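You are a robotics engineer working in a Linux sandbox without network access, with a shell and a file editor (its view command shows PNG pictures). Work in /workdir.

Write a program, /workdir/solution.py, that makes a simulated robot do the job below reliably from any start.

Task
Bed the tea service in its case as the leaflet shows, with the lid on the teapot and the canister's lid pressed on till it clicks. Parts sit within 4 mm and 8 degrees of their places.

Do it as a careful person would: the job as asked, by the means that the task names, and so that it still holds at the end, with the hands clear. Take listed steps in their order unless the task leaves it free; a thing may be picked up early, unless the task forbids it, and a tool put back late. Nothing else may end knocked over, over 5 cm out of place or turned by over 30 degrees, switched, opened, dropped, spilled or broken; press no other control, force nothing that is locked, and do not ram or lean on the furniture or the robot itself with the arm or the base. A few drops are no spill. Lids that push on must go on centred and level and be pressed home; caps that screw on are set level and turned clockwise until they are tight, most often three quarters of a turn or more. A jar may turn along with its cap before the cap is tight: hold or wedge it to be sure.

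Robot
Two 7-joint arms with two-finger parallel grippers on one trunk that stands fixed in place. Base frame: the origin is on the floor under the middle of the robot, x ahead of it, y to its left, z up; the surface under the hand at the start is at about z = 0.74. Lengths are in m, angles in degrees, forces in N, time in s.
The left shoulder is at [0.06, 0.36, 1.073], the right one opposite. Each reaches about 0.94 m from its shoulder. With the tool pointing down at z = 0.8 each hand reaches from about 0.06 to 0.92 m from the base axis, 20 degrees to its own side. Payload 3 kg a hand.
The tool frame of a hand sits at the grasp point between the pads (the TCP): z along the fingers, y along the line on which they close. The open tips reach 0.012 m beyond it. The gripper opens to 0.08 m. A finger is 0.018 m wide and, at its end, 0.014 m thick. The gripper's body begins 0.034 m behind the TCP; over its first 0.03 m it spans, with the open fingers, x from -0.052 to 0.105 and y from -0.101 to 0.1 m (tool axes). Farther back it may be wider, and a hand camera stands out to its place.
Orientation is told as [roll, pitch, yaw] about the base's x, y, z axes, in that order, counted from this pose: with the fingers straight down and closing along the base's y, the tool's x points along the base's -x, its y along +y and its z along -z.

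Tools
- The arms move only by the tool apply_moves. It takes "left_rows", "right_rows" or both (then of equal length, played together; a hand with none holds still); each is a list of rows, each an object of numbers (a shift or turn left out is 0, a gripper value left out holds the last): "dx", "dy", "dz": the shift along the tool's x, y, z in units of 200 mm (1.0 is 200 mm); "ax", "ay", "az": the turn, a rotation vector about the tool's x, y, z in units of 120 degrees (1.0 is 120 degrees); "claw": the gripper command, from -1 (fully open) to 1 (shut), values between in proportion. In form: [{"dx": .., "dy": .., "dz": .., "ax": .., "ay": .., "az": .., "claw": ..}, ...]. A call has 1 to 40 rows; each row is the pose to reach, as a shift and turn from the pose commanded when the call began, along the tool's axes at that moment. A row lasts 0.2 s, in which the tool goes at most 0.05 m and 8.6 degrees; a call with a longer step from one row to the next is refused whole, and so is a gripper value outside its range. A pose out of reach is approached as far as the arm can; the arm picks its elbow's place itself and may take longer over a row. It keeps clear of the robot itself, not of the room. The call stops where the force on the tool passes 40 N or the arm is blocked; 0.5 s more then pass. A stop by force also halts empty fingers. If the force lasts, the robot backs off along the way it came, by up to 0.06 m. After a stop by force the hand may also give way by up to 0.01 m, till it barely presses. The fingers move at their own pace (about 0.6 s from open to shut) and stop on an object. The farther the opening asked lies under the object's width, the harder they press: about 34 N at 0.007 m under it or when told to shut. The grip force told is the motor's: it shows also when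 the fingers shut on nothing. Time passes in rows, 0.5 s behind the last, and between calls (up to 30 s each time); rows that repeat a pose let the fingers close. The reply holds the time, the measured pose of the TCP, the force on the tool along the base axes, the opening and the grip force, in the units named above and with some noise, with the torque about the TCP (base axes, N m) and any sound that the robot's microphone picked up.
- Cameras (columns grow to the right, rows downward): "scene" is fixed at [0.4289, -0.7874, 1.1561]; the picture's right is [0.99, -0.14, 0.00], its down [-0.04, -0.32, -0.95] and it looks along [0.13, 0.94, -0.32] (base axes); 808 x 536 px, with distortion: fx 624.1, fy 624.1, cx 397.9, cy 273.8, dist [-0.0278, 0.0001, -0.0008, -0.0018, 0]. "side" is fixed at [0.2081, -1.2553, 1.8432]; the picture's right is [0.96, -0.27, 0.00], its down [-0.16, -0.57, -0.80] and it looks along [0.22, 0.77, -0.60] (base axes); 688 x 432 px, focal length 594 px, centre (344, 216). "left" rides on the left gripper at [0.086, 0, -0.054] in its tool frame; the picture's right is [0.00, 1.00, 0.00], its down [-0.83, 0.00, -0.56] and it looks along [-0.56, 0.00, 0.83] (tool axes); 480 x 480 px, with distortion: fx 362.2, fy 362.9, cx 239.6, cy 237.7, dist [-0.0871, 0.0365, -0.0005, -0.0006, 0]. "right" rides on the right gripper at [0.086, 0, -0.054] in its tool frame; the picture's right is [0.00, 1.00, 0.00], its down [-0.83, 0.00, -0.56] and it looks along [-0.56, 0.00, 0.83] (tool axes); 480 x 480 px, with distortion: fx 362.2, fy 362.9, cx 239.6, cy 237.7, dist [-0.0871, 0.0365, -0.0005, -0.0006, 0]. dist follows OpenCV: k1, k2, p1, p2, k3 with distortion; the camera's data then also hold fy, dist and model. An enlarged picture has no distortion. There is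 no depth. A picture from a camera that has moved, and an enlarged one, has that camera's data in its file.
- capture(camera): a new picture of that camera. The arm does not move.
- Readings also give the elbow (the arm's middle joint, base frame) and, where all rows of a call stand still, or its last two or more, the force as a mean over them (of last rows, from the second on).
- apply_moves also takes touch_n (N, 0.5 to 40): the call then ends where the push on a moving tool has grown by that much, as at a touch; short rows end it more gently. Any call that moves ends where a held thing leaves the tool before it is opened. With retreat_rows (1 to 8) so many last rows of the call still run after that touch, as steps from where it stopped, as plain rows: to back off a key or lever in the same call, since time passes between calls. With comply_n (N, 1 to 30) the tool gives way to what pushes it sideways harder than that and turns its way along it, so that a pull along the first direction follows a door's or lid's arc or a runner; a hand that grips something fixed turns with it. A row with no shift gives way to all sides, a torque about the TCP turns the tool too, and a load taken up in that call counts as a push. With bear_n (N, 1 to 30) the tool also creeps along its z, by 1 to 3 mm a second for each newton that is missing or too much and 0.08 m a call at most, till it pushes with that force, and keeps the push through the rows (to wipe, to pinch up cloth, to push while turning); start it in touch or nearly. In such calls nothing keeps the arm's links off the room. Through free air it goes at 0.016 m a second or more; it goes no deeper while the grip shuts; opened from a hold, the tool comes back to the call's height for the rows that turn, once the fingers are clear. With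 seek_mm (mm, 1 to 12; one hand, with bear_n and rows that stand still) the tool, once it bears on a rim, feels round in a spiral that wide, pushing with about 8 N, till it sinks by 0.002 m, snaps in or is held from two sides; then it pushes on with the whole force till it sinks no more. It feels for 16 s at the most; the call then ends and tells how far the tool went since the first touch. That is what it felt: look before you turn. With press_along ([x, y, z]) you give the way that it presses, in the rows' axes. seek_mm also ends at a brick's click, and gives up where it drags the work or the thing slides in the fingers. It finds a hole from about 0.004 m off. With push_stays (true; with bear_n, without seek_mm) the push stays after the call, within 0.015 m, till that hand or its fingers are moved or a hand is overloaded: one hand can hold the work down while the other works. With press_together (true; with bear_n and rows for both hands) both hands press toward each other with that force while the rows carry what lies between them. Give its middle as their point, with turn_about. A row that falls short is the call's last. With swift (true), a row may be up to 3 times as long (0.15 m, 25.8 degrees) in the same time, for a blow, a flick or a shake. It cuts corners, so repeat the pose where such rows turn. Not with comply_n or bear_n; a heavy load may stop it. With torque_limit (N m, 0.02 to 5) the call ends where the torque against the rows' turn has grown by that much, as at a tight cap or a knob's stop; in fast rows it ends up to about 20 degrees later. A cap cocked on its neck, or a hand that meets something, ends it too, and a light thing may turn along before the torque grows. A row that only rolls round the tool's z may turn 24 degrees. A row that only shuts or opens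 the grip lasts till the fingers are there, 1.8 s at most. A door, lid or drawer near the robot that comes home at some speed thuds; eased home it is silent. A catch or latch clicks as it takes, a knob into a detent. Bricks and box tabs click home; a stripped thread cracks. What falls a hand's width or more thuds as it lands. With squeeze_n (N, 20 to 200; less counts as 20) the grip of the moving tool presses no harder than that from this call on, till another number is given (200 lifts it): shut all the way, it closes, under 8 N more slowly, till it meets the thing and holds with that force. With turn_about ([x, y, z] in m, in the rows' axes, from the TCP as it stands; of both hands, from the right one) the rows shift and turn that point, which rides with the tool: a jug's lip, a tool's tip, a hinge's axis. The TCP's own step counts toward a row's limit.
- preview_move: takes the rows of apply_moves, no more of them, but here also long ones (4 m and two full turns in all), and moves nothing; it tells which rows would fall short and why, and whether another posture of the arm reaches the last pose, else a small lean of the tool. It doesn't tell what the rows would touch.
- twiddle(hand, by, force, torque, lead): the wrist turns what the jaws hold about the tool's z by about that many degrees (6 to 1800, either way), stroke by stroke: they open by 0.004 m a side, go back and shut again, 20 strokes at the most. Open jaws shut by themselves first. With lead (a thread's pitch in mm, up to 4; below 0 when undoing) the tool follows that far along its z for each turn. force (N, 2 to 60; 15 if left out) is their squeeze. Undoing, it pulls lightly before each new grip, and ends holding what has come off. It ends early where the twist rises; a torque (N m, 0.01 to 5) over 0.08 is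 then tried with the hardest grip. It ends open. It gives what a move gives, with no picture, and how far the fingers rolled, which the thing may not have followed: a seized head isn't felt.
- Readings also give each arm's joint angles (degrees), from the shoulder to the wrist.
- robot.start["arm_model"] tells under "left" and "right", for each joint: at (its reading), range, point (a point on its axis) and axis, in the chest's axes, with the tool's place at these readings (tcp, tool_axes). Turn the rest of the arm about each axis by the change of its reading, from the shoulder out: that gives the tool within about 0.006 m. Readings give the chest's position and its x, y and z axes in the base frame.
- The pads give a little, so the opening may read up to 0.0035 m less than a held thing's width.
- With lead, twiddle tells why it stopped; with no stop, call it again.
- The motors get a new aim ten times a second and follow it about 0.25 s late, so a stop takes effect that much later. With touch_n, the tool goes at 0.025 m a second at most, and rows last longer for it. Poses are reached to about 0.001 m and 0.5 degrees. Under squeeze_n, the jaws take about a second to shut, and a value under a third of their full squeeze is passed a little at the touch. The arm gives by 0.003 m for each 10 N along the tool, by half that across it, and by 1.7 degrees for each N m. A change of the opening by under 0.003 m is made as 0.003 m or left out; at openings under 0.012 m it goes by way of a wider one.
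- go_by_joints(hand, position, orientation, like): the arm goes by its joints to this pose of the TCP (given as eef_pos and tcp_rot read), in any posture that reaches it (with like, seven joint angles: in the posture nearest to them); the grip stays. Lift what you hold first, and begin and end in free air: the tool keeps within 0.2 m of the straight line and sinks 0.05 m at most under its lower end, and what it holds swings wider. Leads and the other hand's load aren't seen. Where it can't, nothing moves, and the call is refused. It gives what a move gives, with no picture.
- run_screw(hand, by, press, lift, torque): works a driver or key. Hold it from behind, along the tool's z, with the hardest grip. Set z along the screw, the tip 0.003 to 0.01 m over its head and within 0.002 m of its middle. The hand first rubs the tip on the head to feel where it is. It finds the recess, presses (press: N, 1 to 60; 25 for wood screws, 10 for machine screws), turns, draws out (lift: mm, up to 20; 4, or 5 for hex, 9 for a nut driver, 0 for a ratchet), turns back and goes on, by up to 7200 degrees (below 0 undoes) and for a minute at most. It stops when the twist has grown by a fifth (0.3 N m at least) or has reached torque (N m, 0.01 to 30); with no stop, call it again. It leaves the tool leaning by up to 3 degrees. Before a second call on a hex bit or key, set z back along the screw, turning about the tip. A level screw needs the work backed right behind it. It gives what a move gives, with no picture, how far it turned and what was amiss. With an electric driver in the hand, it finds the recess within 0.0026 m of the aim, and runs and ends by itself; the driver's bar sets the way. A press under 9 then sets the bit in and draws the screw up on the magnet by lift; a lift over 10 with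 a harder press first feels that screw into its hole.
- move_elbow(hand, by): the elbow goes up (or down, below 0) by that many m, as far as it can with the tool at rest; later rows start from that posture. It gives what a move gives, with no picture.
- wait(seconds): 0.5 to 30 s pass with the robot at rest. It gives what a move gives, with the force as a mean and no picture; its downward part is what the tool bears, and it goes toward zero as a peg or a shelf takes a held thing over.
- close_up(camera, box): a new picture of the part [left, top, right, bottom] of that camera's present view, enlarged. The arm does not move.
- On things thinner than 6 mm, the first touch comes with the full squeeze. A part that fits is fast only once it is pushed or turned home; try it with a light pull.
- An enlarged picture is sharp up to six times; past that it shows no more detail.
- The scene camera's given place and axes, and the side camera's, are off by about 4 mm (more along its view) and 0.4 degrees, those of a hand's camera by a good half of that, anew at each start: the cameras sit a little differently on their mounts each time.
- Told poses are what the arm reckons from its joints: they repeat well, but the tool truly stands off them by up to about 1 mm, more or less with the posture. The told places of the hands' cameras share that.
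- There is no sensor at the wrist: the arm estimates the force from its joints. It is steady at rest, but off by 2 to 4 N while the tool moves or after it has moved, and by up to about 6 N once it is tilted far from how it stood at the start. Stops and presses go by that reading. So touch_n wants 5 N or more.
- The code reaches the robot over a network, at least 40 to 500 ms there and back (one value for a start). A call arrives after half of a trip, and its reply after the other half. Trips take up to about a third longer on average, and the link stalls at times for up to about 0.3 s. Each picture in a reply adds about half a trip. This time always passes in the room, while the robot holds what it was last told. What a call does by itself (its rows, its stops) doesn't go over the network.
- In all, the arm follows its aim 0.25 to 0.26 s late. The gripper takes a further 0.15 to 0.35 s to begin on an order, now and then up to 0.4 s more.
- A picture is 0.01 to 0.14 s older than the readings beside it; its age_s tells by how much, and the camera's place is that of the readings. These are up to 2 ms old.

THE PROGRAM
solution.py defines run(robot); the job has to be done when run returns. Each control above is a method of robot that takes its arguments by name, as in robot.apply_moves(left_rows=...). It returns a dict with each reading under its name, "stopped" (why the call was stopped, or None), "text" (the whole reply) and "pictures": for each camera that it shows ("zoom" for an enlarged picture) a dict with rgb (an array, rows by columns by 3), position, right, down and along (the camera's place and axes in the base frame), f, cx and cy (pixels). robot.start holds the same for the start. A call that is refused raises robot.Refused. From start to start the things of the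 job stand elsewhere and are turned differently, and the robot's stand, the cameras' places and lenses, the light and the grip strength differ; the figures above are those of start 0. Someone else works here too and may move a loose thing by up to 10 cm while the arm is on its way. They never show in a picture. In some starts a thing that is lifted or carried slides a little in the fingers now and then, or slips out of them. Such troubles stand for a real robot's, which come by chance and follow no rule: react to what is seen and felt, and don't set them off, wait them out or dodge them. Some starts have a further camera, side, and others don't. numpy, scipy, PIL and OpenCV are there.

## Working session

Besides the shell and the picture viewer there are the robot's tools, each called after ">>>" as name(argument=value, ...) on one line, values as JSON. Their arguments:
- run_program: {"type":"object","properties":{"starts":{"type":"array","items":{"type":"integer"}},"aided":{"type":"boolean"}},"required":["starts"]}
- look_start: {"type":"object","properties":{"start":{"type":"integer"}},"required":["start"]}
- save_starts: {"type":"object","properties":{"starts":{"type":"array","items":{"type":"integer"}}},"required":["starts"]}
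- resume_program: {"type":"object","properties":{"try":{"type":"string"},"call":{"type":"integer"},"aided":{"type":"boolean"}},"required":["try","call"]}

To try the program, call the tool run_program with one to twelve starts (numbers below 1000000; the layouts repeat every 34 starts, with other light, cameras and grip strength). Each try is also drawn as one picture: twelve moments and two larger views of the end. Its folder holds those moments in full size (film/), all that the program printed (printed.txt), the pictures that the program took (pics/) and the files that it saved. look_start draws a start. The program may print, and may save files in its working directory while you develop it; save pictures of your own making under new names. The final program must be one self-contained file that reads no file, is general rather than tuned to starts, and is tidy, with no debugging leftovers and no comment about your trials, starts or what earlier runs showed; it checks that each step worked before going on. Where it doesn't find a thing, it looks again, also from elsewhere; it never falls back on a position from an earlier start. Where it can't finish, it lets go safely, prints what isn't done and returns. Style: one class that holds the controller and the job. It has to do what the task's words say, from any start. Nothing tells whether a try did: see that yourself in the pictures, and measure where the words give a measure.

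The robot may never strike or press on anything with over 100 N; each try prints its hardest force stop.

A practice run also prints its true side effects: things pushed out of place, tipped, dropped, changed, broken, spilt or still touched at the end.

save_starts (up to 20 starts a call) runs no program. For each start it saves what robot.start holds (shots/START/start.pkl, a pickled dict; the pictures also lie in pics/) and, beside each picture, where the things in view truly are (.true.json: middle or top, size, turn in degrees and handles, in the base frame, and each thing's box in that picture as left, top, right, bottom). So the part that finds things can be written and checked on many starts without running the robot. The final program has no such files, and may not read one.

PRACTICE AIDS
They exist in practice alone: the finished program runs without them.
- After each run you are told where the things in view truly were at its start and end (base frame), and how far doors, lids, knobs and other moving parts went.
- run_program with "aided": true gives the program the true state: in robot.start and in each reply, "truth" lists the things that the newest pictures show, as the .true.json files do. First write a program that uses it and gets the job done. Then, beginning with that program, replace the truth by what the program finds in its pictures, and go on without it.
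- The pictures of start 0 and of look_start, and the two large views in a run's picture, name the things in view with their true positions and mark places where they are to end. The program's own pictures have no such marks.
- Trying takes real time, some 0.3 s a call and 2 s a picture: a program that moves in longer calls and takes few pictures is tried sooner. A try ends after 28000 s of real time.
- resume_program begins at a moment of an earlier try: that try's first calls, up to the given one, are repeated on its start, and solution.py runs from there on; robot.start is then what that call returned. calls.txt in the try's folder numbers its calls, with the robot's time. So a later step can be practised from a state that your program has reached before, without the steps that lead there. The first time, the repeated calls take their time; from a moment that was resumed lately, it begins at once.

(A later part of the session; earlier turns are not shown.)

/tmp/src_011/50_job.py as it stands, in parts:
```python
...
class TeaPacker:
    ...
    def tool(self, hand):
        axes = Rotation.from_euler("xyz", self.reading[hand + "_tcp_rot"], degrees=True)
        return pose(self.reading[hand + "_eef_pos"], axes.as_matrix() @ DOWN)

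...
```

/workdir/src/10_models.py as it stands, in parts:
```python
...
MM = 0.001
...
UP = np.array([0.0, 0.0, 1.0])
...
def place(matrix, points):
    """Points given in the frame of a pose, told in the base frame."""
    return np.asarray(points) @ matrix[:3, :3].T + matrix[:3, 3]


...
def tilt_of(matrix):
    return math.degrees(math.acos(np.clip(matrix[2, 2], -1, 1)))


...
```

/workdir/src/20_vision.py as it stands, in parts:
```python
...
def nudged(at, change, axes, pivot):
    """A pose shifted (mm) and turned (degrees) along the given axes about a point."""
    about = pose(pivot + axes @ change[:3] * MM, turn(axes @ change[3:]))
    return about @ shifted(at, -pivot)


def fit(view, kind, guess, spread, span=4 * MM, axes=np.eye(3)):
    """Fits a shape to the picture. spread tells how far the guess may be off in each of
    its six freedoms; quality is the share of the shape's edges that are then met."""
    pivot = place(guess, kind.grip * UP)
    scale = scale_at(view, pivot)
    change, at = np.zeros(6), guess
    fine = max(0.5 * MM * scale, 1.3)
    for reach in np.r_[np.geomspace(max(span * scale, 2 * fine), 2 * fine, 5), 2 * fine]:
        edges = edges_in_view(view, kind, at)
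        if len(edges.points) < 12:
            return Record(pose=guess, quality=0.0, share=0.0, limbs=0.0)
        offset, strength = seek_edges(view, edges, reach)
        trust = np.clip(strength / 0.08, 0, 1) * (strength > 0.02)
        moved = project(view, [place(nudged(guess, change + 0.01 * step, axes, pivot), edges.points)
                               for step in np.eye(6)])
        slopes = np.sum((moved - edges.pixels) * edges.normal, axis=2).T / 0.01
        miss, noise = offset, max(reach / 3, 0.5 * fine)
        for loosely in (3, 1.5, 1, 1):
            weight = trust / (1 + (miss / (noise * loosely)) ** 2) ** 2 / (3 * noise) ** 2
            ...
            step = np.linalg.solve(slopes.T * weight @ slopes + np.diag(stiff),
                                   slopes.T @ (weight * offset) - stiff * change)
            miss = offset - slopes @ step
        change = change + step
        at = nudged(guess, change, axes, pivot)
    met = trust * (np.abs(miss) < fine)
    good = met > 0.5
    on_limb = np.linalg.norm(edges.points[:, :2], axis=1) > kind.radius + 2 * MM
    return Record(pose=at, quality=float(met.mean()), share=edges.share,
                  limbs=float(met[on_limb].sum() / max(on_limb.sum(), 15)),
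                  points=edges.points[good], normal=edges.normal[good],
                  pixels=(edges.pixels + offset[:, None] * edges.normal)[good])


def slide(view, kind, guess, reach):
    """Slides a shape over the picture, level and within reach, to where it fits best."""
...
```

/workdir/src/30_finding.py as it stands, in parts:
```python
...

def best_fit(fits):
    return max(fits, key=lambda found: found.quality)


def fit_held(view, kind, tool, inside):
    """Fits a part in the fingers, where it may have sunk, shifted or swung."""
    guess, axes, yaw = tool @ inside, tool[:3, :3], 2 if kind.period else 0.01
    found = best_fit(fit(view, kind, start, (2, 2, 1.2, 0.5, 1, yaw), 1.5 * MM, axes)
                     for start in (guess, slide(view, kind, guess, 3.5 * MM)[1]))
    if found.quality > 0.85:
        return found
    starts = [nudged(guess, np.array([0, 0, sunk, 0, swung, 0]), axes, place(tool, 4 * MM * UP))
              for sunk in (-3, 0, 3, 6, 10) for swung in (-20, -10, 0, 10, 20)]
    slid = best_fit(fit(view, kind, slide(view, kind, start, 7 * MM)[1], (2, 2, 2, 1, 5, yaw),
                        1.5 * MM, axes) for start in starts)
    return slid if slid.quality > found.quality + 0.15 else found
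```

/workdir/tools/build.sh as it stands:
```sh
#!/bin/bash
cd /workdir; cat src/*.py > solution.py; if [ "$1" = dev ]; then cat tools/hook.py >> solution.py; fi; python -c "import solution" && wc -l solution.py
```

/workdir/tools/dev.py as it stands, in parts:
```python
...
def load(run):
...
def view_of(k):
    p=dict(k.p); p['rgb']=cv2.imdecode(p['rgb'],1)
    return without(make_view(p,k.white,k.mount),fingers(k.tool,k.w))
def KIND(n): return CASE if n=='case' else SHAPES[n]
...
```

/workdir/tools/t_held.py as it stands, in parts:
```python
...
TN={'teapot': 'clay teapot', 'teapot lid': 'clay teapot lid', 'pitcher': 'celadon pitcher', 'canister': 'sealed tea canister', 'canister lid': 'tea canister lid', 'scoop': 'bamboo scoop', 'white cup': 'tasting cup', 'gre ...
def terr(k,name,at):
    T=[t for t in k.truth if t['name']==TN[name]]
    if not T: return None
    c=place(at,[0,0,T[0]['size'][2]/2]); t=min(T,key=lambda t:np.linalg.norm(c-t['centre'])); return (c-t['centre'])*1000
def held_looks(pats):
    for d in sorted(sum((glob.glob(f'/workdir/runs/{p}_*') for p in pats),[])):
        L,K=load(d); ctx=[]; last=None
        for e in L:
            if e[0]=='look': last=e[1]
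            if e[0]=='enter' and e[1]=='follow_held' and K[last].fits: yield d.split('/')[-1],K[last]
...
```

```bash
cd /workdir && cat tools/t_held.py; grep -n "teapot lid" runs/012_start13/log.txt | cut -c1-220 | head -20; nproc
```

```text
from dev import *
import time
TN={'teapot': 'clay teapot', 'teapot lid': 'clay teapot lid', 'pitcher': 'celadon pitcher', 'canister': 'sealed tea canister', 'canister lid': 'tea canister lid', 'scoop': 'bamboo scoop', 'white cup': 'tasting cup', 'green cup': 'tasting cup', 'case': 'tea service case'}
def terr(k,name,at):
    T=[t for t in k.truth if t['name']==TN[name]]
    if not T: return None
    c=place(at,[0,0,T[0]['size'][2]/2]); t=min(T,key=lambda t:np.linalg.norm(c-t['centre'])); return (c-t['centre'])*1000
def held_looks(pats):
    for d in sorted(sum((glob.glob(f'/workdir/runs/{p}_*') for p in pats),[])):
        L,K=load(d); ctx=[]; last=None
        for e in L:
            if e[0]=='look': last=e[1]
            if e[0]=='enter' and e[1]=='follow_held' and K[last].fits: yield d.split('/')[-1],K[last]
if __name__=='__main__':
  R={}
  for d,k in held_looks(sys.argv[1:]):
    f=k.fits[0]; kind=KIND(f.name); v=view_of(k); axes=k.tool[:3,:3]; yaw=1 if kind.period else .01
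    cf=[g for g in k.fits if g.name=='case']
    if not cf or f.name=='case': continue
    out=[]
    for variant in range(4):
        t0=time.time()
        if variant==0: r=fit(v,kind,f.guess,(1,.3,.3,.1,.1,yaw),2*MM,axes)
        if variant==1: r=fit(v,kind,slide(v,kind,f.guess,3.5*MM)[1],(1.5,1.5,.5,.1,.1,yaw),1.2*MM,axes)
        if variant==2: r=fit(v,kind,slide(v,kind,f.guess,3.5*MM)[1],(1.5,1.5,1.2,.1,.1,yaw),1.2*MM,axes)
        if variant==3: r=fit(v,kind,slide(v,kind,f.guess,3.5*MM)[1],(2,2,1.2,.5,1,2*yaw),1.5*MM,axes)
        dt=time.time()-t0
        v2=without(v,solids_of(kind,r.pose)); c=fit(v2,CASE,cf[0].pose@upright(-.001,0,0),(2,2,.3 if variant<2 else 1,.1,.1,.5),3*MM)
        e=terr(k,f.name,r.pose); ec=terr(k,'case',c.pose)
        if e is None or ec is None or c.quality<.5: continue
        R.setdefault(f.name,{}).setdefault(variant,[]).append(np.r_[r.quality,axes.T@(e-ec),c.quality,dt])
  np.set_printoptions(precision=2,suppress=True,linewidth=200)
  for n,V in R.items():
    for va,a in V.items():
        a=np.array(a); print(f'{n:13}',va,len(a),'q',a[:,0].mean().round(2),a[:,0].min().round(2),'mean',a[:,1:4].mean(0),'sd',a[:,1:4].std(0),'caseq',a[:,4].min().round(2),a[:,5].mean().round(3))
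1:21 take_stock: False views4 case [590.0, 150.0, 740.0] y-90.0 t0.0 leaflet [886.0, 190.0, 740.0] y-102.0 t0.0 white cup:1.00 canister lid:0.96 teapot:0.96 white cup:0.90 scoop:0.83 teapot lid:0.78 green cup:0.73 green 
2:31 take_stock: True views5 case [590.0, 150.0, 740.0] y-90.0 t0.0 leaflet [886.0, 190.0, 740.0] y-102.0 t0.0 white cup:1.00 canister:1.00 scoop:0.98 canister lid:0.96 teapot:0.96 white cup:0.90 teapot lid:0.86 green cu
16:104 plan: == step 1 teapot lid at [774.9, 250.8, 740.0] y-0.0 t0.0 -> left cost 0.7 polar [0.72, -8.68, 0.77, 8.68, 0.0, 0.0] spot False
17:106 follow_part: #18 True teapot lid q0.79 sh1.00 d[-0.5, 0.5, 0.0] t0.0 ERR[0.1, 0.0, 0.5] tt0
18:112 follow_part: #19 True teapot lid q0.75 sh0.84 d[0.3, -0.1, 0.0] t0.0 ERR[0.4, -0.1, 0.5] tt0
19:116 follow_held: #20 True teapot lid q0.73 t20.7 chg[-4.9, -2.8, -4.6] ERR[4.3, -8.7, 4.0] tt0 TRUEIN[0.0, 0.0, 14.0] w0.0114
20:120 follow_held: #21 True teapot lid q0.80 t19.8 chg[14.8, 0.1, -3.5] ERR[-2.9, 4.2, 4.2] tt21 TRUEIN[-0.0, 0.0, 14.0] w0.0114
23:123 follow_held: #22 True teapot lid q0.58 t0.1 chg[-0.2, 0.0, -0.1] ERR[-2.9, 5.9, 3.7] tt41 TRUEIN[0.0, 0.0, 15.0] w0.0114
27:128 follow_held: #23 True teapot lid q0.75 t0.0 chg[-0.5, -0.0, -0.3] ERR[-2.5, 5.1, 3.8] tt41 TRUEIN[0.0, -0.0, 14.0] w0.0114
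31:133 follow_held: #24 True teapot lid q0.75 t0.1 chg[-0.1, -0.0, -0.0] ERR[-2.5, 4.2, 3.5] tt41 TRUEIN[1.0, -0.0, 14.0] w0.0114
35:139 follow_held: #25 True teapot lid q0.55 t0.3 chg[-0.2, -0.1, -0.1] ERR[-3.0, 4.8, 3.7] tt41 TRUEIN[0.0, 0.0, 14.0] w0.0114
39:144 follow_held: #26 True teapot lid q0.60 t0.3 chg[0.0, 0.1, 0.0] ERR[-2.7, 4.8, 4.1] tt41 TRUEIN[0.0, -0.0, 14.0] w0.0114
43:150 follow_held: #27 True teapot lid q0.63 t0.2 chg[0.2, 0.1, 0.0] ERR[-2.6, 4.6, 3.7] tt41 TRUEIN[0.0, -0.0, 14.0] w0.0114
47:155 follow_held: #28 True teapot lid q0.70 t0.1 chg[-0.3, 0.0, -0.2] ERR[-2.4, 4.6, 3.3] tt41 TRUEIN[-0.0, -0.0, 13.0] w0.0114
52:Trying again: the teapot lid does not go in
53:163 follow_held: #29 True teapot lid q0.68 t0.2 chg[0.4, -0.1, 0.3] ERR[-5.8, 1.7, 2.2] tt41 TRUEIN[-1.0, 0.0, 13.0] w0.0114
55:172 plan: == step 1 teapot lid at [777.4, 251.9, 740.0] y-0.0 t0.0 -> left cost 0.7 polar [0.73, -8.57, 0.77, 8.57, 0.0, 0.0] spot False
56:174 follow_part: #30 True teapot lid q0.85 sh1.00 d[-3.0, 1.2, 0.0] t0.0 ERR[-0.4, -0.2, 0.5] tt0
57:174 #30 SETBACK teapot lid q0.85 sh1.00 d[-3.0, 1.2, 0.0] t0.0 ERR[-0.4, -0.2, 0.5] tt0 | None
58:Trying again: the teapot lid has shifted
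2
```

```bash
cd /workdir && python - <<'E'
import re
p='src/20_vision.py'; s=open(p).read()
s=s.replace("""            return Record(pose=guess, quality=0.0, share=0.0, limbs=0.0)""","""            return Record(pose=guess, quality=0.0, support=0.0, share=0.0, limbs=0.0)""")
s=s.replace("""    return Record(pose=at, quality=float(met.mean()), share=edges.share,
""","""    return Record(pose=at, quality=float(met.mean()), support=met.sum(), share=edges.share,
""")
open(p,'w').write(s)
E
cat > tools/t_held4.py <<'E'
from t_held import *
np.set_printoptions(precision=1,suppress=True,linewidth=200)
rows=[]
for d,k in held_looks(sys.argv[1:]):
    f=k.fits[0]
    if f.name=='case' or (d=='012_start13' and 21<=k.no<=29): continue
    kind=KIND(f.name); v=view_of(k); axes=k.tool[:3,:3]; guess=f.guess; yaw = 2 if kind.period else 0.01
    if terr(k,f.name,guess) is None: continue
    rng=np.random.default_rng(k.no)
    first=[fit(v,kind,s,(2,2,1.2,.5,1,yaw),1.5*MM,axes) for s in (guess,slide(v,kind,guess,3.5*MM)[1])]
    b=best_fit(first)
    cases=[(0,guess)]
    if np.abs(terr(k,f.name,b.pose)).max()<2 and k.no%3==0:
        cases.append((1,nudged(b.pose,np.array([rng.uniform(-1,1),0,-rng.uniform(3,8),0,0,0]),axes,place(k.tool,4*MM*UP))))
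        cases.append((2,nudged(b.pose,np.array([rng.uniform(-1,1),0,-rng.uniform(0,4),0,rng.choice([-1,1])*rng.uniform(6,15),0]),axes,place(k.tool,4*MM*UP))))
    for c,guess in cases:
        F=[(0,0,0,fit(v,kind,s,(2,2,1.2,.5,1,yaw),1.5*MM,axes)) for s in (guess,slide(v,kind,guess,3.5*MM)[1])]
        if max(x[3].quality for x in F)<=.85:
          for sunk in (-3,0,3,6,10):
            for sw in (-10,0,10):
                s=nudged(guess,np.array([0,0,sunk,0,sw,0]),axes,place(k.tool,4*MM*UP))
                F.append((1,sunk,sw,fit(v,kind,slide(v,kind,s,7*MM)[1],(2,2,2,1,5 if sw else 1,yaw),1.5*MM,axes)))
        tt=min((t for t in k.truth if t['name']==TN[f.name]),key=lambda t:np.linalg.norm(k.tool[:3,3]-t['centre']))['tilt']
        rows.append((d,k.no,f.name,c,[(a,su,sw,r.quality,r.support,r.share,np.linalg.norm(terr(k,f.name,r.pose)[:2]),terr(k,f.name,r.pose)[2],abs(tilt_of(r.pose)-tt)) for a,su,sw,r in F]))
pickle.dump(rows,open('/tmp/held_%s.pkl'%sys.argv[1],'wb'))
E
cd tools; (time python t_held4.py 011 010) & (time python t_held4.py 012); wait
```

```text
real	2m14.356s
user	2m0.782s
sys	0m0.273s

real	2m48.280s
user	2m30.462s
sys	0m0.319s
```

```bash
cd /workdir/tools && cat > t_held5.py <<'E'
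import pickle,numpy as np
R=pickle.load(open('/tmp/held_011.pkl','rb'))+pickle.load(open('/tmp/held_012.pkl','rb'))
print(len(R))
def choose(F,key,gain,swing,swgain=0):
    A=[f for f in F if f[0]==0]; B=[f for f in F if f[0]==1 and (swing or f[2]==0)]
    a=max(A,key=key)
    if not B: return a
    k2=lambda f:key(f)*(1-swgain*(f[2]!=0))
    b=max(B,key=k2)
    return b if k2(b)>key(a)*gain else a
Q=lambda f:f[3]; S=lambda f:f[4]; QS=lambda f:np.sqrt(f[3]*f[4])
for nm,key in (('q',Q),('s',S),('qs',QS)):
  for gain in (1.1,1.2,1.3):
    for swing,swg in ((0,0),(1,0),(1,.1),(1,.2)):
        out=[]
        for c in (0,1,2):
            X=np.array([choose(r[4],key,gain,swing,swg) for r in R if r[3]==c])
            out.append(f'n{len(X)} xy>3:{(X[:,6]>3).sum()} z>3:{(abs(X[:,7])>3).sum()} t>5:{(X[:,8]>5).sum()}')
        print(nm,gain,swing,swg,' | '.join(out))
E
python t_held5.py
```

```text
1424
q 1.1 0 0 n866 xy>3:6 z>3:2 t>5:5 | n279 xy>3:10 z>3:8 t>5:2 | n279 xy>3:90 z>3:122 t>5:277
q 1.1 1 0 n866 xy>3:6 z>3:3 t>5:8 | n279 xy>3:12 z>3:8 t>5:22 | n279 xy>3:10 z>3:8 t>5:22
q 1.1 1 0.1 n866 xy>3:5 z>3:2 t>5:5 | n279 xy>3:11 z>3:7 t>5:9 | n279 xy>3:13 z>3:10 t>5:31
q 1.1 1 0.2 n866 xy>3:5 z>3:2 t>5:4 | n279 xy>3:10 z>3:8 t>5:3 | n279 xy>3:22 z>3:25 t>5:55
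q 1.2 0 0 n866 xy>3:5 z>3:2 t>5:5 | n279 xy>3:12 z>3:9 t>5:2 | n279 xy>3:85 z>3:110 t>5:277
q 1.2 1 0 n866 xy>3:4 z>3:2 t>5:5 | n279 xy>3:12 z>3:8 t>5:22 | n279 xy>3:11 z>3:7 t>5:24
q 1.2 1 0.1 n866 xy>3:4 z>3:2 t>5:5 | n279 xy>3:12 z>3:8 t>5:8 | n279 xy>3:15 z>3:13 t>5:44
q 1.2 1 0.2 n866 xy>3:4 z>3:2 t>5:4 | n279 xy>3:12 z>3:9 t>5:3 | n279 xy>3:22 z>3:25 t>5:66
q 1.3 0 0 n866 xy>3:5 z>3:2 t>5:5 | n279 xy>3:18 z>3:16 t>5:2 | n279 xy>3:85 z>3:97 t>5:277
q 1.3 1 0 n866 xy>3:4 z>3:2 t>5:5 | n279 xy>3:19 z>3:16 t>5:19 | n279 xy>3:12 z>3:6 t>5:34
q 1.3 1 0.1 n866 xy>3:4 z>3:2 t>5:5 | n279 xy>3:18 z>3:15 t>5:7 | n279 xy>3:14 z>3:15 t>5:53
q 1.3 1 0.2 n866 xy>3:4 z>3:2 t>5:4 | n279 xy>3:18 z>3:16 t>5:3 | n279 xy>3:20 z>3:24 t>5:96
s 1.1 0 0 n866 xy>3:6 z>3:2 t>5:5 | n279 xy>3:7 z>3:5 t>5:2 | n279 xy>3:98 z>3:138 t>5:277
s 1.1 1 0 n866 xy>3:7 z>3:6 t>5:13 | n279 xy>3:8 z>3:9 t>5:28 | n279 xy>3:16 z>3:7 t>5:15
s 1.1 1 0.1 n866 xy>3:5 z>3:2 t>5:4 | n279 xy>3:8 z>3:7 t>5:10 | n279 xy>3:22 z>3:14 t>5:29
s 1.1 1 0.2 n866 xy>3:5 z>3:2 t>5:4 | n279 xy>3:7 z>3:5 t>5:2 | n279 xy>3:23 z>3:27 t>5:53
s 1.2 0 0 n866 xy>3:5 z>3:2 t>5:5 | n279 xy>3:7 z>3:5 t>5:2 | n279 xy>3:92 z>3:123 t>5:277
s 1.2 1 0 n866 xy>3:5 z>3:3 t>5:6 | n279 xy>3:8 z>3:9 t>5:28 | n279 xy>3:16 z>3:6 t>5:21
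s 1.2 1 0.1 n866 xy>3:4 z>3:2 t>5:4 | n279 xy>3:8 z>3:7 t>5:10 | n279 xy>3:19 z>3:13 t>5:37
s 1.2 1 0.2 n866 xy>3:4 z>3:2 t>5:4 | n279 xy>3:7 z>3:5 t>5:2 | n279 xy>3:21 z>3:27 t>5:67
s 1.3 0 0 n866 xy>3:5 z>3:2 t>5:5 | n279 xy>3:11 z>3:8 t>5:2 | n279 xy>3:82 z>3:111 t>5:277
s 1.3 1 0 n866 xy>3:4 z>3:2 t>5:5 | n279 xy>3:8 z>3:9 t>5:28 | n279 xy>3:18 z>3:5 t>5:28
s 1.3 1 0.1 n866 xy>3:4 z>3:2 t>5:4 | n279 xy>3:12 z>3:10 t>5:6 | n279 xy>3:17 z>3:14 t>5:51
s 1.3 1 0.2 n866 xy>3:4 z>3:2 t>5:4 | n279 xy>3:11 z>3:8 t>5:2 | n279 xy>3:21 z>3:32 t>5:95
qs 1.1 0 0 n866 xy>3:6 z>3:2 t>5:5 | n279 xy>3:7 z>3:5 t>5:2 | n279 xy>3:89 z>3:128 t>5:277
qs 1.1 1 0 n866 xy>3:6 z>3:4 t>5:10 | n279 xy>3:8 z>3:6 t>5:25 | n279 xy>3:11 z>3:4 t>5:14
qs 1.1 1 0.1 n866 xy>3:5 z>3:2 t>5:4 | n279 xy>3:7 z>3:5 t>5:7 | n279 xy>3:15 z>3:12 t>5:29
qs 1.1 1 0.2 n866 xy>3:5 z>3:2 t>5:4 | n279 xy>3:7 z>3:5 t>5:2 | n279 xy>3:18 z>3:23 t>5:51
qs 1.2 0 0 n866 xy>3:5 z>3:2 t>5:5 | n279 xy>3:9 z>3:6 t>5:2 | n279 xy>3:83 z>3:111 t>5:277
qs 1.2 1 0 n866 xy>3:4 z>3:2 t>5:5 | n279 xy>3:8 z>3:6 t>5:25 | n279 xy>3:12 z>3:2 t>5:19
qs 1.2 1 0.1 n866 xy>3:4 z>3:2 t>5:4 | n279 xy>3:9 z>3:6 t>5:7 | n279 xy>3:13 z>3:12 t>5:39
qs 1.2 1 0.2 n866 xy>3:4 z>3:2 t>5:4 | n279 xy>3:9 z>3:6 t>5:2 | n279 xy>3:18 z>3:24 t>5:63
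qs 1.3 0 0 n866 xy>3:5 z>3:2 t>5:5 | n279 xy>3:12 z>3:10 t>5:2 | n279 xy>3:81 z>3:104 t>5:277
qs 1.3 1 0 n866 xy>3:4 z>3:2 t>5:5 | n279 xy>3:9 z>3:8 t>5:25 | n279 xy>3:14 z>3:4 t>5:27
qs 1.3 1 0.1 n866 xy>3:4 z>3:2 t>5:4 | n279 xy>3:12 z>3:10 t>5:6 | n279 xy>3:15 z>3:15 t>5:51
qs 1.3 1 0.2 n866 xy>3:4 z>3:2 t>5:4 | n279 xy>3:12 z>3:10 t>5:2 | n279 xy>3:20 z>3:26 t>5:94
```

```bash
cd /workdir/tools && cat >> t_held5.py <<'E'
print()
for r in R:
    if r[3]==0:
        f=choose(r[4],S,1.15,1,.15)
        if f[6]>2.5 or abs(f[7])>2.5 or f[8]>4: print(r[:3],np.round(f,2))
E
python t_held5.py | tail -n +39
```

```text
('010_start1', 14, 'teapot') [ 0.    0.    0.    0.67 81.57  0.84  3.44  0.18  0.47]
('010_start1', 15, 'teapot') [ 0.    0.    0.    0.64 78.04  0.84  2.8   0.95  0.48]
('010_start6', 12, 'teapot') [0.000e+00 0.000e+00 0.000e+00 7.300e-01 8.435e+01 8.500e-01 2.590e+00
 7.000e-02 3.400e-01]
('011_start14', 35, 'canister') [ 1.   -3.    0.    0.19 12.86  0.7  27.88 87.63  0.14]
('011_start16', 77, 'scoop') [ 0.    0.    0.    0.84 60.37  0.84  1.24 -1.92  5.26]
('011_start16', 78, 'scoop') [ 0.    0.    0.    0.73 51.61  0.83  0.18 -0.95  5.93]
('011_start17', 37, 'canister') [ 1.   10.    0.    0.15 15.08  0.89 21.24 74.68  0.91]
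('011_start2', 78, 'scoop') [ 0.    0.    0.    0.62 43.    0.8   0.83 -0.41  5.53]
('011_start2', 79, 'scoop') [ 0.    0.    0.    0.64 44.73  0.81  0.98 -1.01  6.64]
('011_start28', 60, 'green cup') [ 1.    3.    0.    0.84 60.78  0.74  2.79 -1.51  0.89]
('011_start29', 53, 'green cup') [ 0.    0.    0.    0.72 49.91  0.71  2.61 -0.18  1.71]
('012_start12', 17, 'teapot') [ 0.    0.    0.    0.72 68.34  0.7   2.71 -0.09  0.27]
('012_start13', 14, 'teapot') [0.00e+00 0.00e+00 0.00e+00 7.50e-01 8.62e+01 7.90e-01 2.78e+00 7.00e-02
 4.00e-01]
('012_start20', 12, 'teapot') [ 0.    0.    0.    0.69 97.42  0.97  2.65 -0.35  0.29]
('012_start20', 14, 'teapot') [ 0.    0.    0.    0.71 90.47  0.87  2.55 -0.45  0.26]
('012_start9', 13, 'teapot') [ 0.    0.    0.    0.69 74.36  0.83  3.02 -0.32  0.18]
```

```bash
cd /workdir && python - <<'E'
p='src/30_finding.py'; s=open(p).read()
a=s.index('def best_fit(fits):')
s=s[:a]+'''def best_fit(fits):
    return max(fits, key=lambda found: found.support)


def fit_held(view, kind, tool, inside):
    """Fits a part in the fingers, where it may have shifted, sunk or (less likely) swung."""
    guess, axes, yaw = tool @ inside, tool[:3, :3], 2 if kind.period else 0.01
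    best = best_fit(fit(view, kind, start, (2, 2, 1.2, 0.5, 1, yaw), 1.5 * MM, axes)
                    for start in (guess, slide(view, kind, guess, 3.5 * MM)[1]))
    if best.quality > 0.85:
        return best
    to_beat = 1.15 * best.support
    for swung, sunk in itertools.product((0, -10, 10), (-3, 0, 3, 6, 10)):
        start = nudged(guess, np.array([0, 0, sunk, 0, swung, 0]), axes, place(tool, 4 * MM * UP))
        found = fit(view, kind, slide(view, kind, start, 7 * MM)[1],
                    (2, 2, 2, 1, 5 if swung else 1, yaw), 1.5 * MM, axes)
        support = found.support * (0.85 if swung else 1)
        if support > to_beat:
            best, to_beat = found, support
    return best
'''
open(p,'w').write(s)
E
tools/build.sh dev
```

```text
1404 solution.py
```

>>> run_program(starts=[23,24,25,27,30,31,32,33,47,44,48,51], aided=true)

```text
start 23: the program ran to its end; ended at 419 s after 223 calls; force stops 0; side effects: none; picture: runs/013_start23/film.png
truly, at the start (base frame, m): tea service case middle [0.394, 0.059, 0.756], turned 172.0 degrees; clay teapot middle [0.542, 0.374, 0.762], turned 8.0 degrees; clay teapot lid middle [0.36, -0.106, 0.751], turned -141.0 degrees; celadon pitcher middle [0.674, -0.262, 0.768], turned 44.0 degrees; tasting cup middle [0.724, 0.37, 0.758], turned -75.0 degrees; tasting cup middle [0.549, -0.119, 0.758], turned -65.0 degrees; tasting cup middle [0.657, -0.023, 0.758], turned 3.0 degrees; tasting cup middle [0.693, 0.259, 0.758], turned 26.0 degrees; sealed tea canister middle [0.767, 0.105, 0.766], turned 78.0 degrees; bamboo scoop middle [0.675, -0.091, 0.748], turned 98.0 degrees; tea canister lid middle [0.603, 0.166, 0.746], turned -14.0 degrees; leaflet middle [0.933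, 0.051, 0.873], turned -89.0 degrees
truly, at the end (base frame, m): tea service case middle [0.393, 0.059, 0.756], turned 172.0 degrees; clay teapot middle [0.46, 0.009, 0.774], turned 172.0 degrees; clay teapot lid middle [0.459, 0.01, 0.8], turned -60.0 degrees; celadon pitcher middle [0.363, 0.023, 0.78], turned 141.0 degrees; tasting cup middle [0.507, 0.089, 0.77], turned -98.0 degrees; tasting cup middle [0.398, 0.105, 0.77], turned 17.0 degrees; tasting cup middle [0.452, 0.096, 0.77], turned 55.0 degrees; tasting cup middle [0.343, 0.112, 0.77], turned 33.0 degrees; sealed tea canister middle [0.288, 0.034, 0.778], turned -81.0 degrees; bamboo scoop middle [0.288, 0.115, 0.771], turned 172.0 degrees; tea canister lid middle [0.288, 0.034, 0.803], turned 67.0 degrees

start 24: the program ran to its end; ended at 353 s after 213 calls; force stops 0; side effects: none; picture: runs/013_start24/film.png
truly, at the start (base frame, m): tea service case middle [0.45, -0.071, 0.756], turned 166.0 degrees; clay teapot middle [0.593, 0.123, 0.762], turned -138.0 degrees; clay teapot lid middle [0.725, -0.386, 0.751], turned 119.0 degrees; celadon pitcher middle [0.66, -0.199, 0.768], turned -107.0 degrees; tasting cup middle [0.72, 0.15, 0.758], turned 36.0 degrees; tasting cup middle [0.579, -0.333, 0.758], turned 68.0 degrees; tasting cup middle [0.807, -0.118, 0.758], turned -156.0 degrees; tasting cup middle [0.682, 0.371, 0.758], turned -89.0 degrees; sealed tea canister middle [0.472, -0.314, 0.766], turned 65.0 degrees; bamboo scoop middle [0.69, -0.043, 0.748], turned -113.0 degrees; tea canister lid middle [0.545, 0.414, 0.746], turned 55.0 degrees
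truly, at the end (base frame, m): tea service case middle [0.449, -0.071, 0.756], turned 166.0 degrees; clay teapot middle [0.51, -0.128, 0.774], turned 166.0 degrees; clay teapot lid middle [0.511, -0.127, 0.8], turned 90.0 degrees; celadon pitcher middle [0.415, -0.103, 0.78], turned 13.0 degrees; tasting cup middle [0.406, -0.013, 0.77], turned 36.0 degrees; tasting cup middle [0.512, -0.04, 0.77], turned 144.0 degrees; tasting cup middle [0.459, -0.027, 0.77], turned -35.0 degrees; tasting cup middle [0.566, -0.054, 0.77], turned -149.0 degrees; sealed tea canister middle [0.342, -0.086, 0.778], turned -174.0 degrees; bamboo scoop middle [0.351, -0.004, 0.771], turned 166.0 degrees; tea canister lid middle [0.342, -0.086, 0.803], turned 57.0 degrees

start 25: the program ran to its end; ended at 418 s after 219 calls; force stops 1, the hardest at 40 N; side effects: none; picture: runs/013_start25/film.png
truly, at the start (base frame, m): tea service case middle [0.447, 0.111, 0.756], turned -82.0 degrees; clay teapot middle [0.575, 0.416, 0.762], turned -49.0 degrees; clay teapot lid middle [0.691, -0.028, 0.751], turned 134.0 degrees; celadon pitcher middle [0.616, -0.115, 0.768], turned -29.0 degrees; tasting cup middle [0.434, 0.363, 0.758], turned 130.0 degrees; tasting cup middle [0.675, -0.291, 0.758], turned -117.0 degrees; tasting cup middle [0.517, -0.116, 0.758], turned -24.0 degrees; tasting cup middle [0.74, 0.215, 0.758], turned 99.0 degrees; sealed tea canister middle [0.37, -0.09, 0.766], turned -85.0 degrees; bamboo scoop middle [0.711, 0.119, 0.748], turned 140.0 degrees; tea canister lid middle [0.757, 0.455, 0.746], turned -137.0 degrees
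truly, at the end (base frame, m): tea service case middle [0.449, 0.111, 0.756], turned -82.0 degrees; clay teapot middle [0.478, 0.189, 0.774], turned -81.0 degrees; clay teapot lid middle [0.478, 0.188, 0.8], turned 142.0 degrees; celadon pitcher middle [0.492, 0.091, 0.78], turned 24.0 degrees; tasting cup middle [0.389, 0.211, 0.77], turned 168.0 degrees; tasting cup middle [0.397, 0.157, 0.77], turned -79.0 degrees; tasting cup middle [0.405, 0.103, 0.77], turned 0.0 degrees; tasting cup middle [0.412, 0.048, 0.77], turned 80.0 degrees; sealed tea canister middle [0.503, 0.017, 0.778], turned -62.0 degrees; bamboo scoop middle [0.424, -0.006, 0.771], turned -82.0 degrees; tea canister lid middle [0.503, 0.017, 0.803], turned -173.0 degrees

start 27: the program ran to its end; ended at 406 s after 216 calls; force stops 0; side effects: none; picture: runs/013_start27/film.png
truly, at the start (base frame, m): tea service case middle [0.411, 0.055, 0.756], turned 178.0 degrees; clay teapot middle [0.485, 0.388, 0.762], turned 174.0 degrees; clay teapot lid middle [0.699, 0.179, 0.751], turned -92.0 degrees; celadon pitcher middle [0.595, -0.202, 0.768], turned -17.0 degrees; tasting cup middle [0.488, 0.234, 0.758], turned -19.0 degrees; tasting cup middle [0.494, -0.31, 0.758], turned 4.0 degrees; tasting cup middle [0.321, -0.14, 0.758], turned -74.0 degrees; tasting cup middle [0.76, 0.079, 0.758], turned 140.0 degrees; sealed tea canister middle [0.61, -0.085, 0.766], turned -174.0 degrees; bamboo scoop middle [0.718, -0.082, 0.748], turned -54.0 degrees; tea canister lid middle [0.644, 0.381, 0.746], turned 10.0 degrees
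truly, at the end (base frame, m): tea service case middle [0.411, 0.055, 0.756], turned 178.0 degrees; clay teapot middle [0.482, 0.012, 0.774], turned 178.0 degrees; clay teapot lid middle [0.482, 0.012, 0.8], turned -65.0 degrees; celadon pitcher middle [0.385, 0.016, 0.78], turned 71.0 degrees; tasting cup middle [0.357, 0.102, 0.77], turned 39.0 degrees; tasting cup middle [0.467, 0.098, 0.77], turned 102.0 degrees; tasting cup middle [0.411, 0.1, 0.77], turned -1.0 degrees; tasting cup middle [0.521, 0.096, 0.77], turned 108.0 degrees; sealed tea canister middle [0.31, 0.019, 0.778], turned 78.0 degrees; bamboo scoop middle [0.3, 0.1, 0.771], turned -2.0 degrees; tea canister lid middle [0.31, 0.019, 0.803], turned -98.0 degrees

start 30: the program ran to its end; ended at 399 s after 230 calls; force stops 1, the hardest at 40 N; side effects: none; picture: runs/013_start30/film.png
truly, at the start (base frame, m): tea service case middle [0.59, 0.0, 0.756], turned -90.0 degrees; clay teapot middle [0.613, 0.218, 0.762], turned 172.0 degrees; clay teapot lid middle [0.437, -0.164, 0.751], turned -59.0 degrees; celadon pitcher middle [0.645, -0.251, 0.768], turned 58.0 degrees; tasting cup middle [0.757, -0.103, 0.758], turned -82.0 degrees; tasting cup middle [0.636, -0.354, 0.758], turned -79.0 degrees; tasting cup middle [0.453, 0.047, 0.758], turned -147.0 degrees; tasting cup middle [0.774, -0.021, 0.758], turned 54.0 degrees; sealed tea canister middle [0.351, -0.151, 0.766], turned -86.0 degrees; bamboo scoop middle [0.758, 0.087, 0.748], turned 126.0 degrees; tea canister lid middle [0.616, 0.315, 0.746], turned 76.0 degrees
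truly, at the end (base frame, m): tea service case middle [0.589, -0.002, 0.756], turned -90.0 degrees; clay teapot middle [0.629, 0.072, 0.774], turned -89.0 degrees; clay teapot lid middle [0.629, 0.072, 0.8], turned 2.0 degrees; celadon pitcher middle [0.629, -0.027, 0.78], turned 57.0 degrees; tasting cup middle [0.545, 0.106, 0.77], turned -8.0 degrees; tasting cup middle [0.544, 0.051, 0.77], turned -50.0 degrees; tasting cup middle [0.544, -0.003, 0.77], turned 137.0 degrees; tasting cup middle [0.544, -0.059, 0.77], turned 99.0 degrees; sealed tea canister middle [0.628, -0.102, 0.778], turned -41.0 degrees; bamboo scoop middle [0.549, -0.113, 0.771], turned 90.0 degrees; tea canister lid middle [0.628, -0.102, 0.803], turned 45.0 degrees
Trying again: the teapot lid is not between the fingers

start 31: the program ran to its end; ended at 371 s after 231 calls; force stops 0; side effects: none; picture: runs/013_start31/film.png
truly, at the start (base frame, m): tea service case middle [0.462, 0.053, 0.756], turned -9.0 degrees; clay teapot middle [0.511, 0.285, 0.762], turned 23.0 degrees; clay teapot lid middle [0.461, -0.126, 0.751], turned -13.0 degrees; celadon pitcher middle [0.596, -0.41, 0.768], turned 61.0 degrees; tasting cup middle [0.699, 0.131, 0.758], turned -10.0 degrees; tasting cup middle [0.384, -0.299, 0.758], turned 145.0 degrees; tasting cup middle [0.656, -0.259, 0.758], turned -96.0 degrees; tasting cup middle [0.743, 0.31, 0.758], turned -70.0 degrees; sealed tea canister middle [0.88, -0.252, 0.766], turned -39.0 degrees; bamboo scoop middle [0.72, -0.061, 0.748], turned 5.0 degrees; tea canister lid middle [0.794, 0.163, 0.746], turned -115.0 degrees
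truly, at the end (base frame, m): tea service case middle [0.463, 0.053, 0.756], turned -9.0 degrees; clay teapot middle [0.397, 0.105, 0.774], turned -10.0 degrees; clay teapot lid middle [0.398, 0.104, 0.8], turned 69.0 degrees; celadon pitcher middle [0.494, 0.089, 0.78], turned 157.0 degrees; tasting cup middle [0.512, 0.0, 0.77], turned -34.0 degrees; tasting cup middle [0.404, 0.017, 0.77], turned -119.0 degrees; tasting cup middle [0.458, 0.008, 0.77], turned -150.0 degrees; tasting cup middle [0.349, 0.026, 0.77], turned -95.0 degrees; sealed tea canister middle [0.568, 0.076, 0.778], turned -78.0 degrees; bamboo scoop middle [0.568, -0.005, 0.771], turned -9.0 degrees; tea canister lid middle [0.568, 0.076, 0.803], turned -140.0 degrees

start 32: the program ran to its end; ended at 370 s after 232 calls; force stops 0; side effects: none; picture: runs/013_start32/film.png
truly, at the start (base frame, m): tea service case middle [0.652, 0.024, 0.756], turned -93.0 degrees; clay teapot middle [0.749, 0.398, 0.762], turned 73.0 degrees; clay teapot lid middle [0.51, -0.187, 0.751], turned -52.0 degrees; celadon pitcher middle [0.642, -0.201, 0.768], turned 31.0 degrees; tasting cup middle [0.644, 0.288, 0.758], turned -165.0 degrees; tasting cup middle [0.417, 0.003, 0.758], turned -7.0 degrees; tasting cup middle [0.692, -0.291, 0.758], turned 122.0 degrees; tasting cup middle [0.418, 0.201, 0.758], turned -148.0 degrees; sealed tea canister middle [0.468, 0.097, 0.766], turned -98.0 degrees; bamboo scoop middle [0.418, -0.289, 0.748], turned -31.0 degrees; tea canister lid middle [0.854, 0.251, 0.746], turned 124.0 degrees
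truly, at the end (base frame, m): tea service case middle [0.652, 0.023, 0.756], turned -93.0 degrees; clay teapot middle [0.696, 0.095, 0.774], turned -94.0 degrees; clay teapot lid middle [0.696, 0.092, 0.8], turned 5.0 degrees; celadon pitcher middle [0.691, -0.005, 0.78], turned 28.0 degrees; tasting cup middle [0.604, -0.032, 0.77], turned -168.0 degrees; tasting cup middle [0.607, 0.023, 0.77], turned 5.0 degrees; tasting cup middle [0.61, 0.078, 0.77], turned 134.0 degrees; tasting cup middle [0.613, 0.133, 0.77], turned -136.0 degrees; sealed tea canister middle [0.686, -0.079, 0.778], turned -116.0 degrees; bamboo scoop middle [0.607, -0.088, 0.771], turned -93.0 degrees; tea canister lid middle [0.686, -0.079, 0.803], turned 75.0 degrees

start 33: the program ran to its end; ended at 388 s after 219 calls; force stops 0; side effects: none; picture: runs/013_start33/film.png
truly, at the start (base frame, m): tea service case middle [0.59, 0.0, 0.756], turned -90.0 degrees; clay teapot middle [0.476, 0.248, 0.762], turned 25.0 degrees; clay teapot lid middle [0.767, -0.328, 0.751], turned -167.0 degrees; celadon pitcher middle [0.608, -0.278, 0.768], turned 103.0 degrees; tasting cup middle [0.733, 0.153, 0.758], turned 143.0 degrees; tasting cup middle [0.678, -0.263, 0.758], turned -4.0 degrees; tasting cup middle [0.398, -0.035, 0.758], turned -69.0 degrees; tasting cup middle [0.648, 0.276, 0.758], turned -156.0 degrees; sealed tea canister middle [0.727, 0.044, 0.766], turned -166.0 degrees; bamboo scoop middle [0.463, -0.21, 0.748], turned 127.0 degrees; tea canister lid middle [0.674, 0.364, 0.746], turned -179.0 degrees
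truly, at the end (base frame, m): tea service case middle [0.59, -0.002, 0.756], turned -90.0 degrees; clay teapot middle [0.63, 0.071, 0.774], turned -87.0 degrees; clay teapot lid middle [0.631, 0.07, 0.8], turned -121.0 degrees; celadon pitcher middle [0.63, -0.027, 0.78], turned 148.0 degrees; tasting cup middle [0.546, -0.059, 0.77], turned 81.0 degrees; tasting cup middle [0.545, 0.051, 0.77], turned -4.0 degrees; tasting cup middle [0.546, -0.004, 0.77], turned -51.0 degrees; tasting cup middle [0.545, 0.106, 0.77], turned -146.0 degrees; sealed tea canister middle [0.631, -0.101, 0.778], turned 118.0 degrees; bamboo scoop middle [0.551, -0.114, 0.771], turned -90.0 degrees; tea canister lid middle [0.631, -0.101, 0.803], turned 166.0 degrees

start 47: the program ran to its end; ended at 336 s after 230 calls; force stops 0; side effects: none; picture: runs/013_start47/film.png
truly, at the start (base frame, m): tea service case middle [0.59, 0.15, 0.756], turned -90.0 degrees; clay teapot middle [0.648, 0.374, 0.762], turned -162.0 degrees; clay teapot lid middle [0.777, 0.252, 0.751], turned -138.0 degrees; celadon pitcher middle [0.497, -0.187, 0.768], turned 156.0 degrees; tasting cup middle [0.444, 0.301, 0.758], turned 72.0 degrees; tasting cup middle [0.753, 0.11, 0.758], turned -72.0 degrees; tasting cup middle [0.764, 0.04, 0.758], turned -165.0 degrees; tasting cup middle [0.358, 0.43, 0.758], turned -17.0 degrees; sealed tea canister middle [0.352, 0.009, 0.766], turned 162.0 degrees; bamboo scoop middle [0.411, 0.12, 0.748], turned -110.0 degrees; tea canister lid middle [0.611, 0.536, 0.746], turned 55.0 degrees
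truly, at the end (base frame, m): tea service case middle [0.59, 0.148, 0.756], turned -90.0 degrees; clay teapot middle [0.63, 0.222, 0.774], turned -89.0 degrees; clay teapot lid middle [0.63, 0.22, 0.8], turned -167.0 degrees; celadon pitcher middle [0.63, 0.123, 0.78], turned -168.0 degrees; tasting cup middle [0.544, 0.257, 0.77], turned 72.0 degrees; tasting cup middle [0.546, 0.146, 0.77], turned -101.0 degrees; tasting cup middle [0.545, 0.202, 0.77], turned 152.0 degrees; tasting cup middle [0.545, 0.091, 0.77], turned -47.0 degrees; sealed tea canister middle [0.631, 0.049, 0.778], turned 162.0 degrees; bamboo scoop middle [0.55, 0.036, 0.771], turned -90.0 degrees; tea canister lid middle [0.631, 0.049, 0.803], turned 10.0 degrees
Trying again: the pitcher is not where it was

start 44: the program ran to its end; ended at 344 s after 215 calls; force stops 0; side effects: none; picture: runs/013_start44/film.png
truly, at the start (base frame, m): tea service case middle [0.614, 0.078, 0.756], turned -89.0 degrees; clay teapot middle [0.484, 0.309, 0.762], turned -130.0 degrees; clay teapot lid middle [0.695, -0.294, 0.751], turned 32.0 degrees; celadon pitcher middle [0.404, -0.148, 0.768], turned -88.0 degrees; tasting cup middle [0.644, 0.276, 0.758], turned 69.0 degrees; tasting cup middle [0.697, -0.121, 0.758], turned 4.0 degrees; tasting cup middle [0.519, -0.289, 0.758], turned 32.0 degrees; tasting cup middle [0.618, 0.374, 0.758], turned 11.0 degrees; sealed tea canister middle [0.798, -0.085, 0.766], turned 168.0 degrees; bamboo scoop middle [0.769, 0.268, 0.748], turned 80.0 degrees; tea canister lid middle [0.621, 0.503, 0.746], turned 89.0 degrees
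truly, at the end (base frame, m): tea service case middle [0.614, 0.078, 0.756], turned -89.0 degrees; clay teapot middle [0.652, 0.152, 0.774], turned -87.0 degrees; clay teapot lid middle [0.653, 0.151, 0.8], turned 78.0 degrees; celadon pitcher middle [0.655, 0.054, 0.78], turned -87.0 degrees; tasting cup middle [0.571, 0.02, 0.77], turned 85.0 degrees; tasting cup middle [0.569, 0.074, 0.77], turned 35.0 degrees; tasting cup middle [0.568, 0.13, 0.77], turned 49.0 degrees; tasting cup middle [0.566, 0.185, 0.77], turned 27.0 degrees; sealed tea canister middle [0.657, -0.022, 0.778], turned -101.0 degrees; bamboo scoop middle [0.577, -0.036, 0.771], turned 92.0 degrees; tea canister lid middle [0.657, -0.022, 0.803], turned 76.0 degrees

start 48: the program ran to its end; ended at 420 s after 259 calls; force stops 0; side effects: none; picture: runs/013_start48/film.png
truly, at the start (base frame, m): tea service case middle [0.571, 0.146, 0.756], turned 71.0 degrees; clay teapot middle [0.619, 0.429, 0.762], turned 44.0 degrees; clay teapot lid middle [0.736, -0.264, 0.751], turned 69.0 degrees; celadon pitcher middle [0.799, 0.044, 0.768], turned 1.0 degrees; tasting cup middle [0.758, 0.306, 0.758], turned 79.0 degrees; tasting cup middle [0.462, -0.123, 0.758], turned 143.0 degrees; tasting cup middle [0.681, -0.154, 0.758], turned -137.0 degrees; tasting cup middle [0.749, 0.492, 0.758], turned 95.0 degrees; sealed tea canister middle [0.835, -0.066, 0.766], turned 50.0 degrees; bamboo scoop middle [0.827, 0.216, 0.748], turned 47.0 degrees; tea canister lid middle [0.743, 0.4, 0.746], turned 171.0 degrees
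truly, at the end (base frame, m): tea service case middle [0.571, 0.147, 0.756], turned 71.0 degrees; clay teapot middle [0.51, 0.092, 0.776], turned -109.0 degrees; clay teapot lid middle [0.508, 0.087, 0.802], turned 64.0 degrees; celadon pitcher middle [0.542, 0.184, 0.78], turned 87.0 degrees; tasting cup middle [0.633, 0.186, 0.77], turned 75.0 degrees; tasting cup middle [0.597, 0.082, 0.77], turned 124.0 degrees; tasting cup middle [0.615, 0.135, 0.77], turned -126.0 degrees; tasting cup middle [0.579, 0.031, 0.77], turned 61.0 degrees; sealed tea canister middle [0.567, 0.255, 0.778], turned -29.0 degrees; bamboo scoop middle [0.645, 0.24, 0.771], turned 71.0 degrees; tea canister lid middle [0.567, 0.255, 0.803], turned 137.0 degrees

start 51: the program ran to its end; ended at 550 s after 328 calls; force stops 0; side effects: none; picture: runs/013_start51/film.png
truly, at the start (base frame, m): tea service case middle [0.644, 0.087, 0.756], turned -102.0 degrees; clay teapot middle [0.464, 0.33, 0.762], turned -160.0 degrees; clay teapot lid middle [0.573, -0.2, 0.751], turned -144.0 degrees; celadon pitcher middle [0.814, 0.037, 0.768], turned 8.0 degrees; tasting cup middle [0.792, 0.376, 0.758], turned -79.0 degrees; tasting cup middle [0.792, -0.119, 0.758], turned -14.0 degrees; tasting cup middle [0.535, -0.13, 0.758], turned 11.0 degrees; tasting cup middle [0.69, 0.488, 0.758], turned 39.0 degrees; sealed tea canister middle [0.678, -0.183, 0.766], turned 142.0 degrees; bamboo scoop middle [0.852, 0.222, 0.748], turned -50.0 degrees; tea canister lid middle [0.871, 0.325, 0.746], turned -124.0 degrees
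truly, at the end (base frame, m): tea service case middle [0.644, 0.086, 0.756], turned -102.0 degrees; clay teapot middle [0.697, 0.149, 0.774], turned -101.0 degrees; clay teapot lid middle [0.696, 0.147, 0.8], turned -128.0 degrees; celadon pitcher middle [0.678, 0.053, 0.78], turned 87.0 degrees; tasting cup middle [0.587, 0.039, 0.77], turned -46.0 degrees; tasting cup middle [0.817, -0.128, 0.76], turned -16.0 degrees; tasting cup middle [0.611, 0.147, 0.77], turned -1.0 degrees; tasting cup middle [0.621, 0.202, 0.77], turned 32.0 degrees; sealed tea canister middle [0.663, -0.02, 0.778], turned 160.0 degrees; bamboo scoop middle [0.582, -0.016, 0.771], turned 78.0 degrees; tea canister lid middle [0.663, -0.02, 0.803], turned -45.0 degrees
Trying again: the green cup slipped out of the fingers
Trying again: the green cup is not where it was
Trying again: the green cup is not where it was
Trying again: the green cup is not where it was
Trying again: the green cup is not where it was
Trying again: the scoop slipped out of the fingers
Not done: the green cup is not in its place.
```

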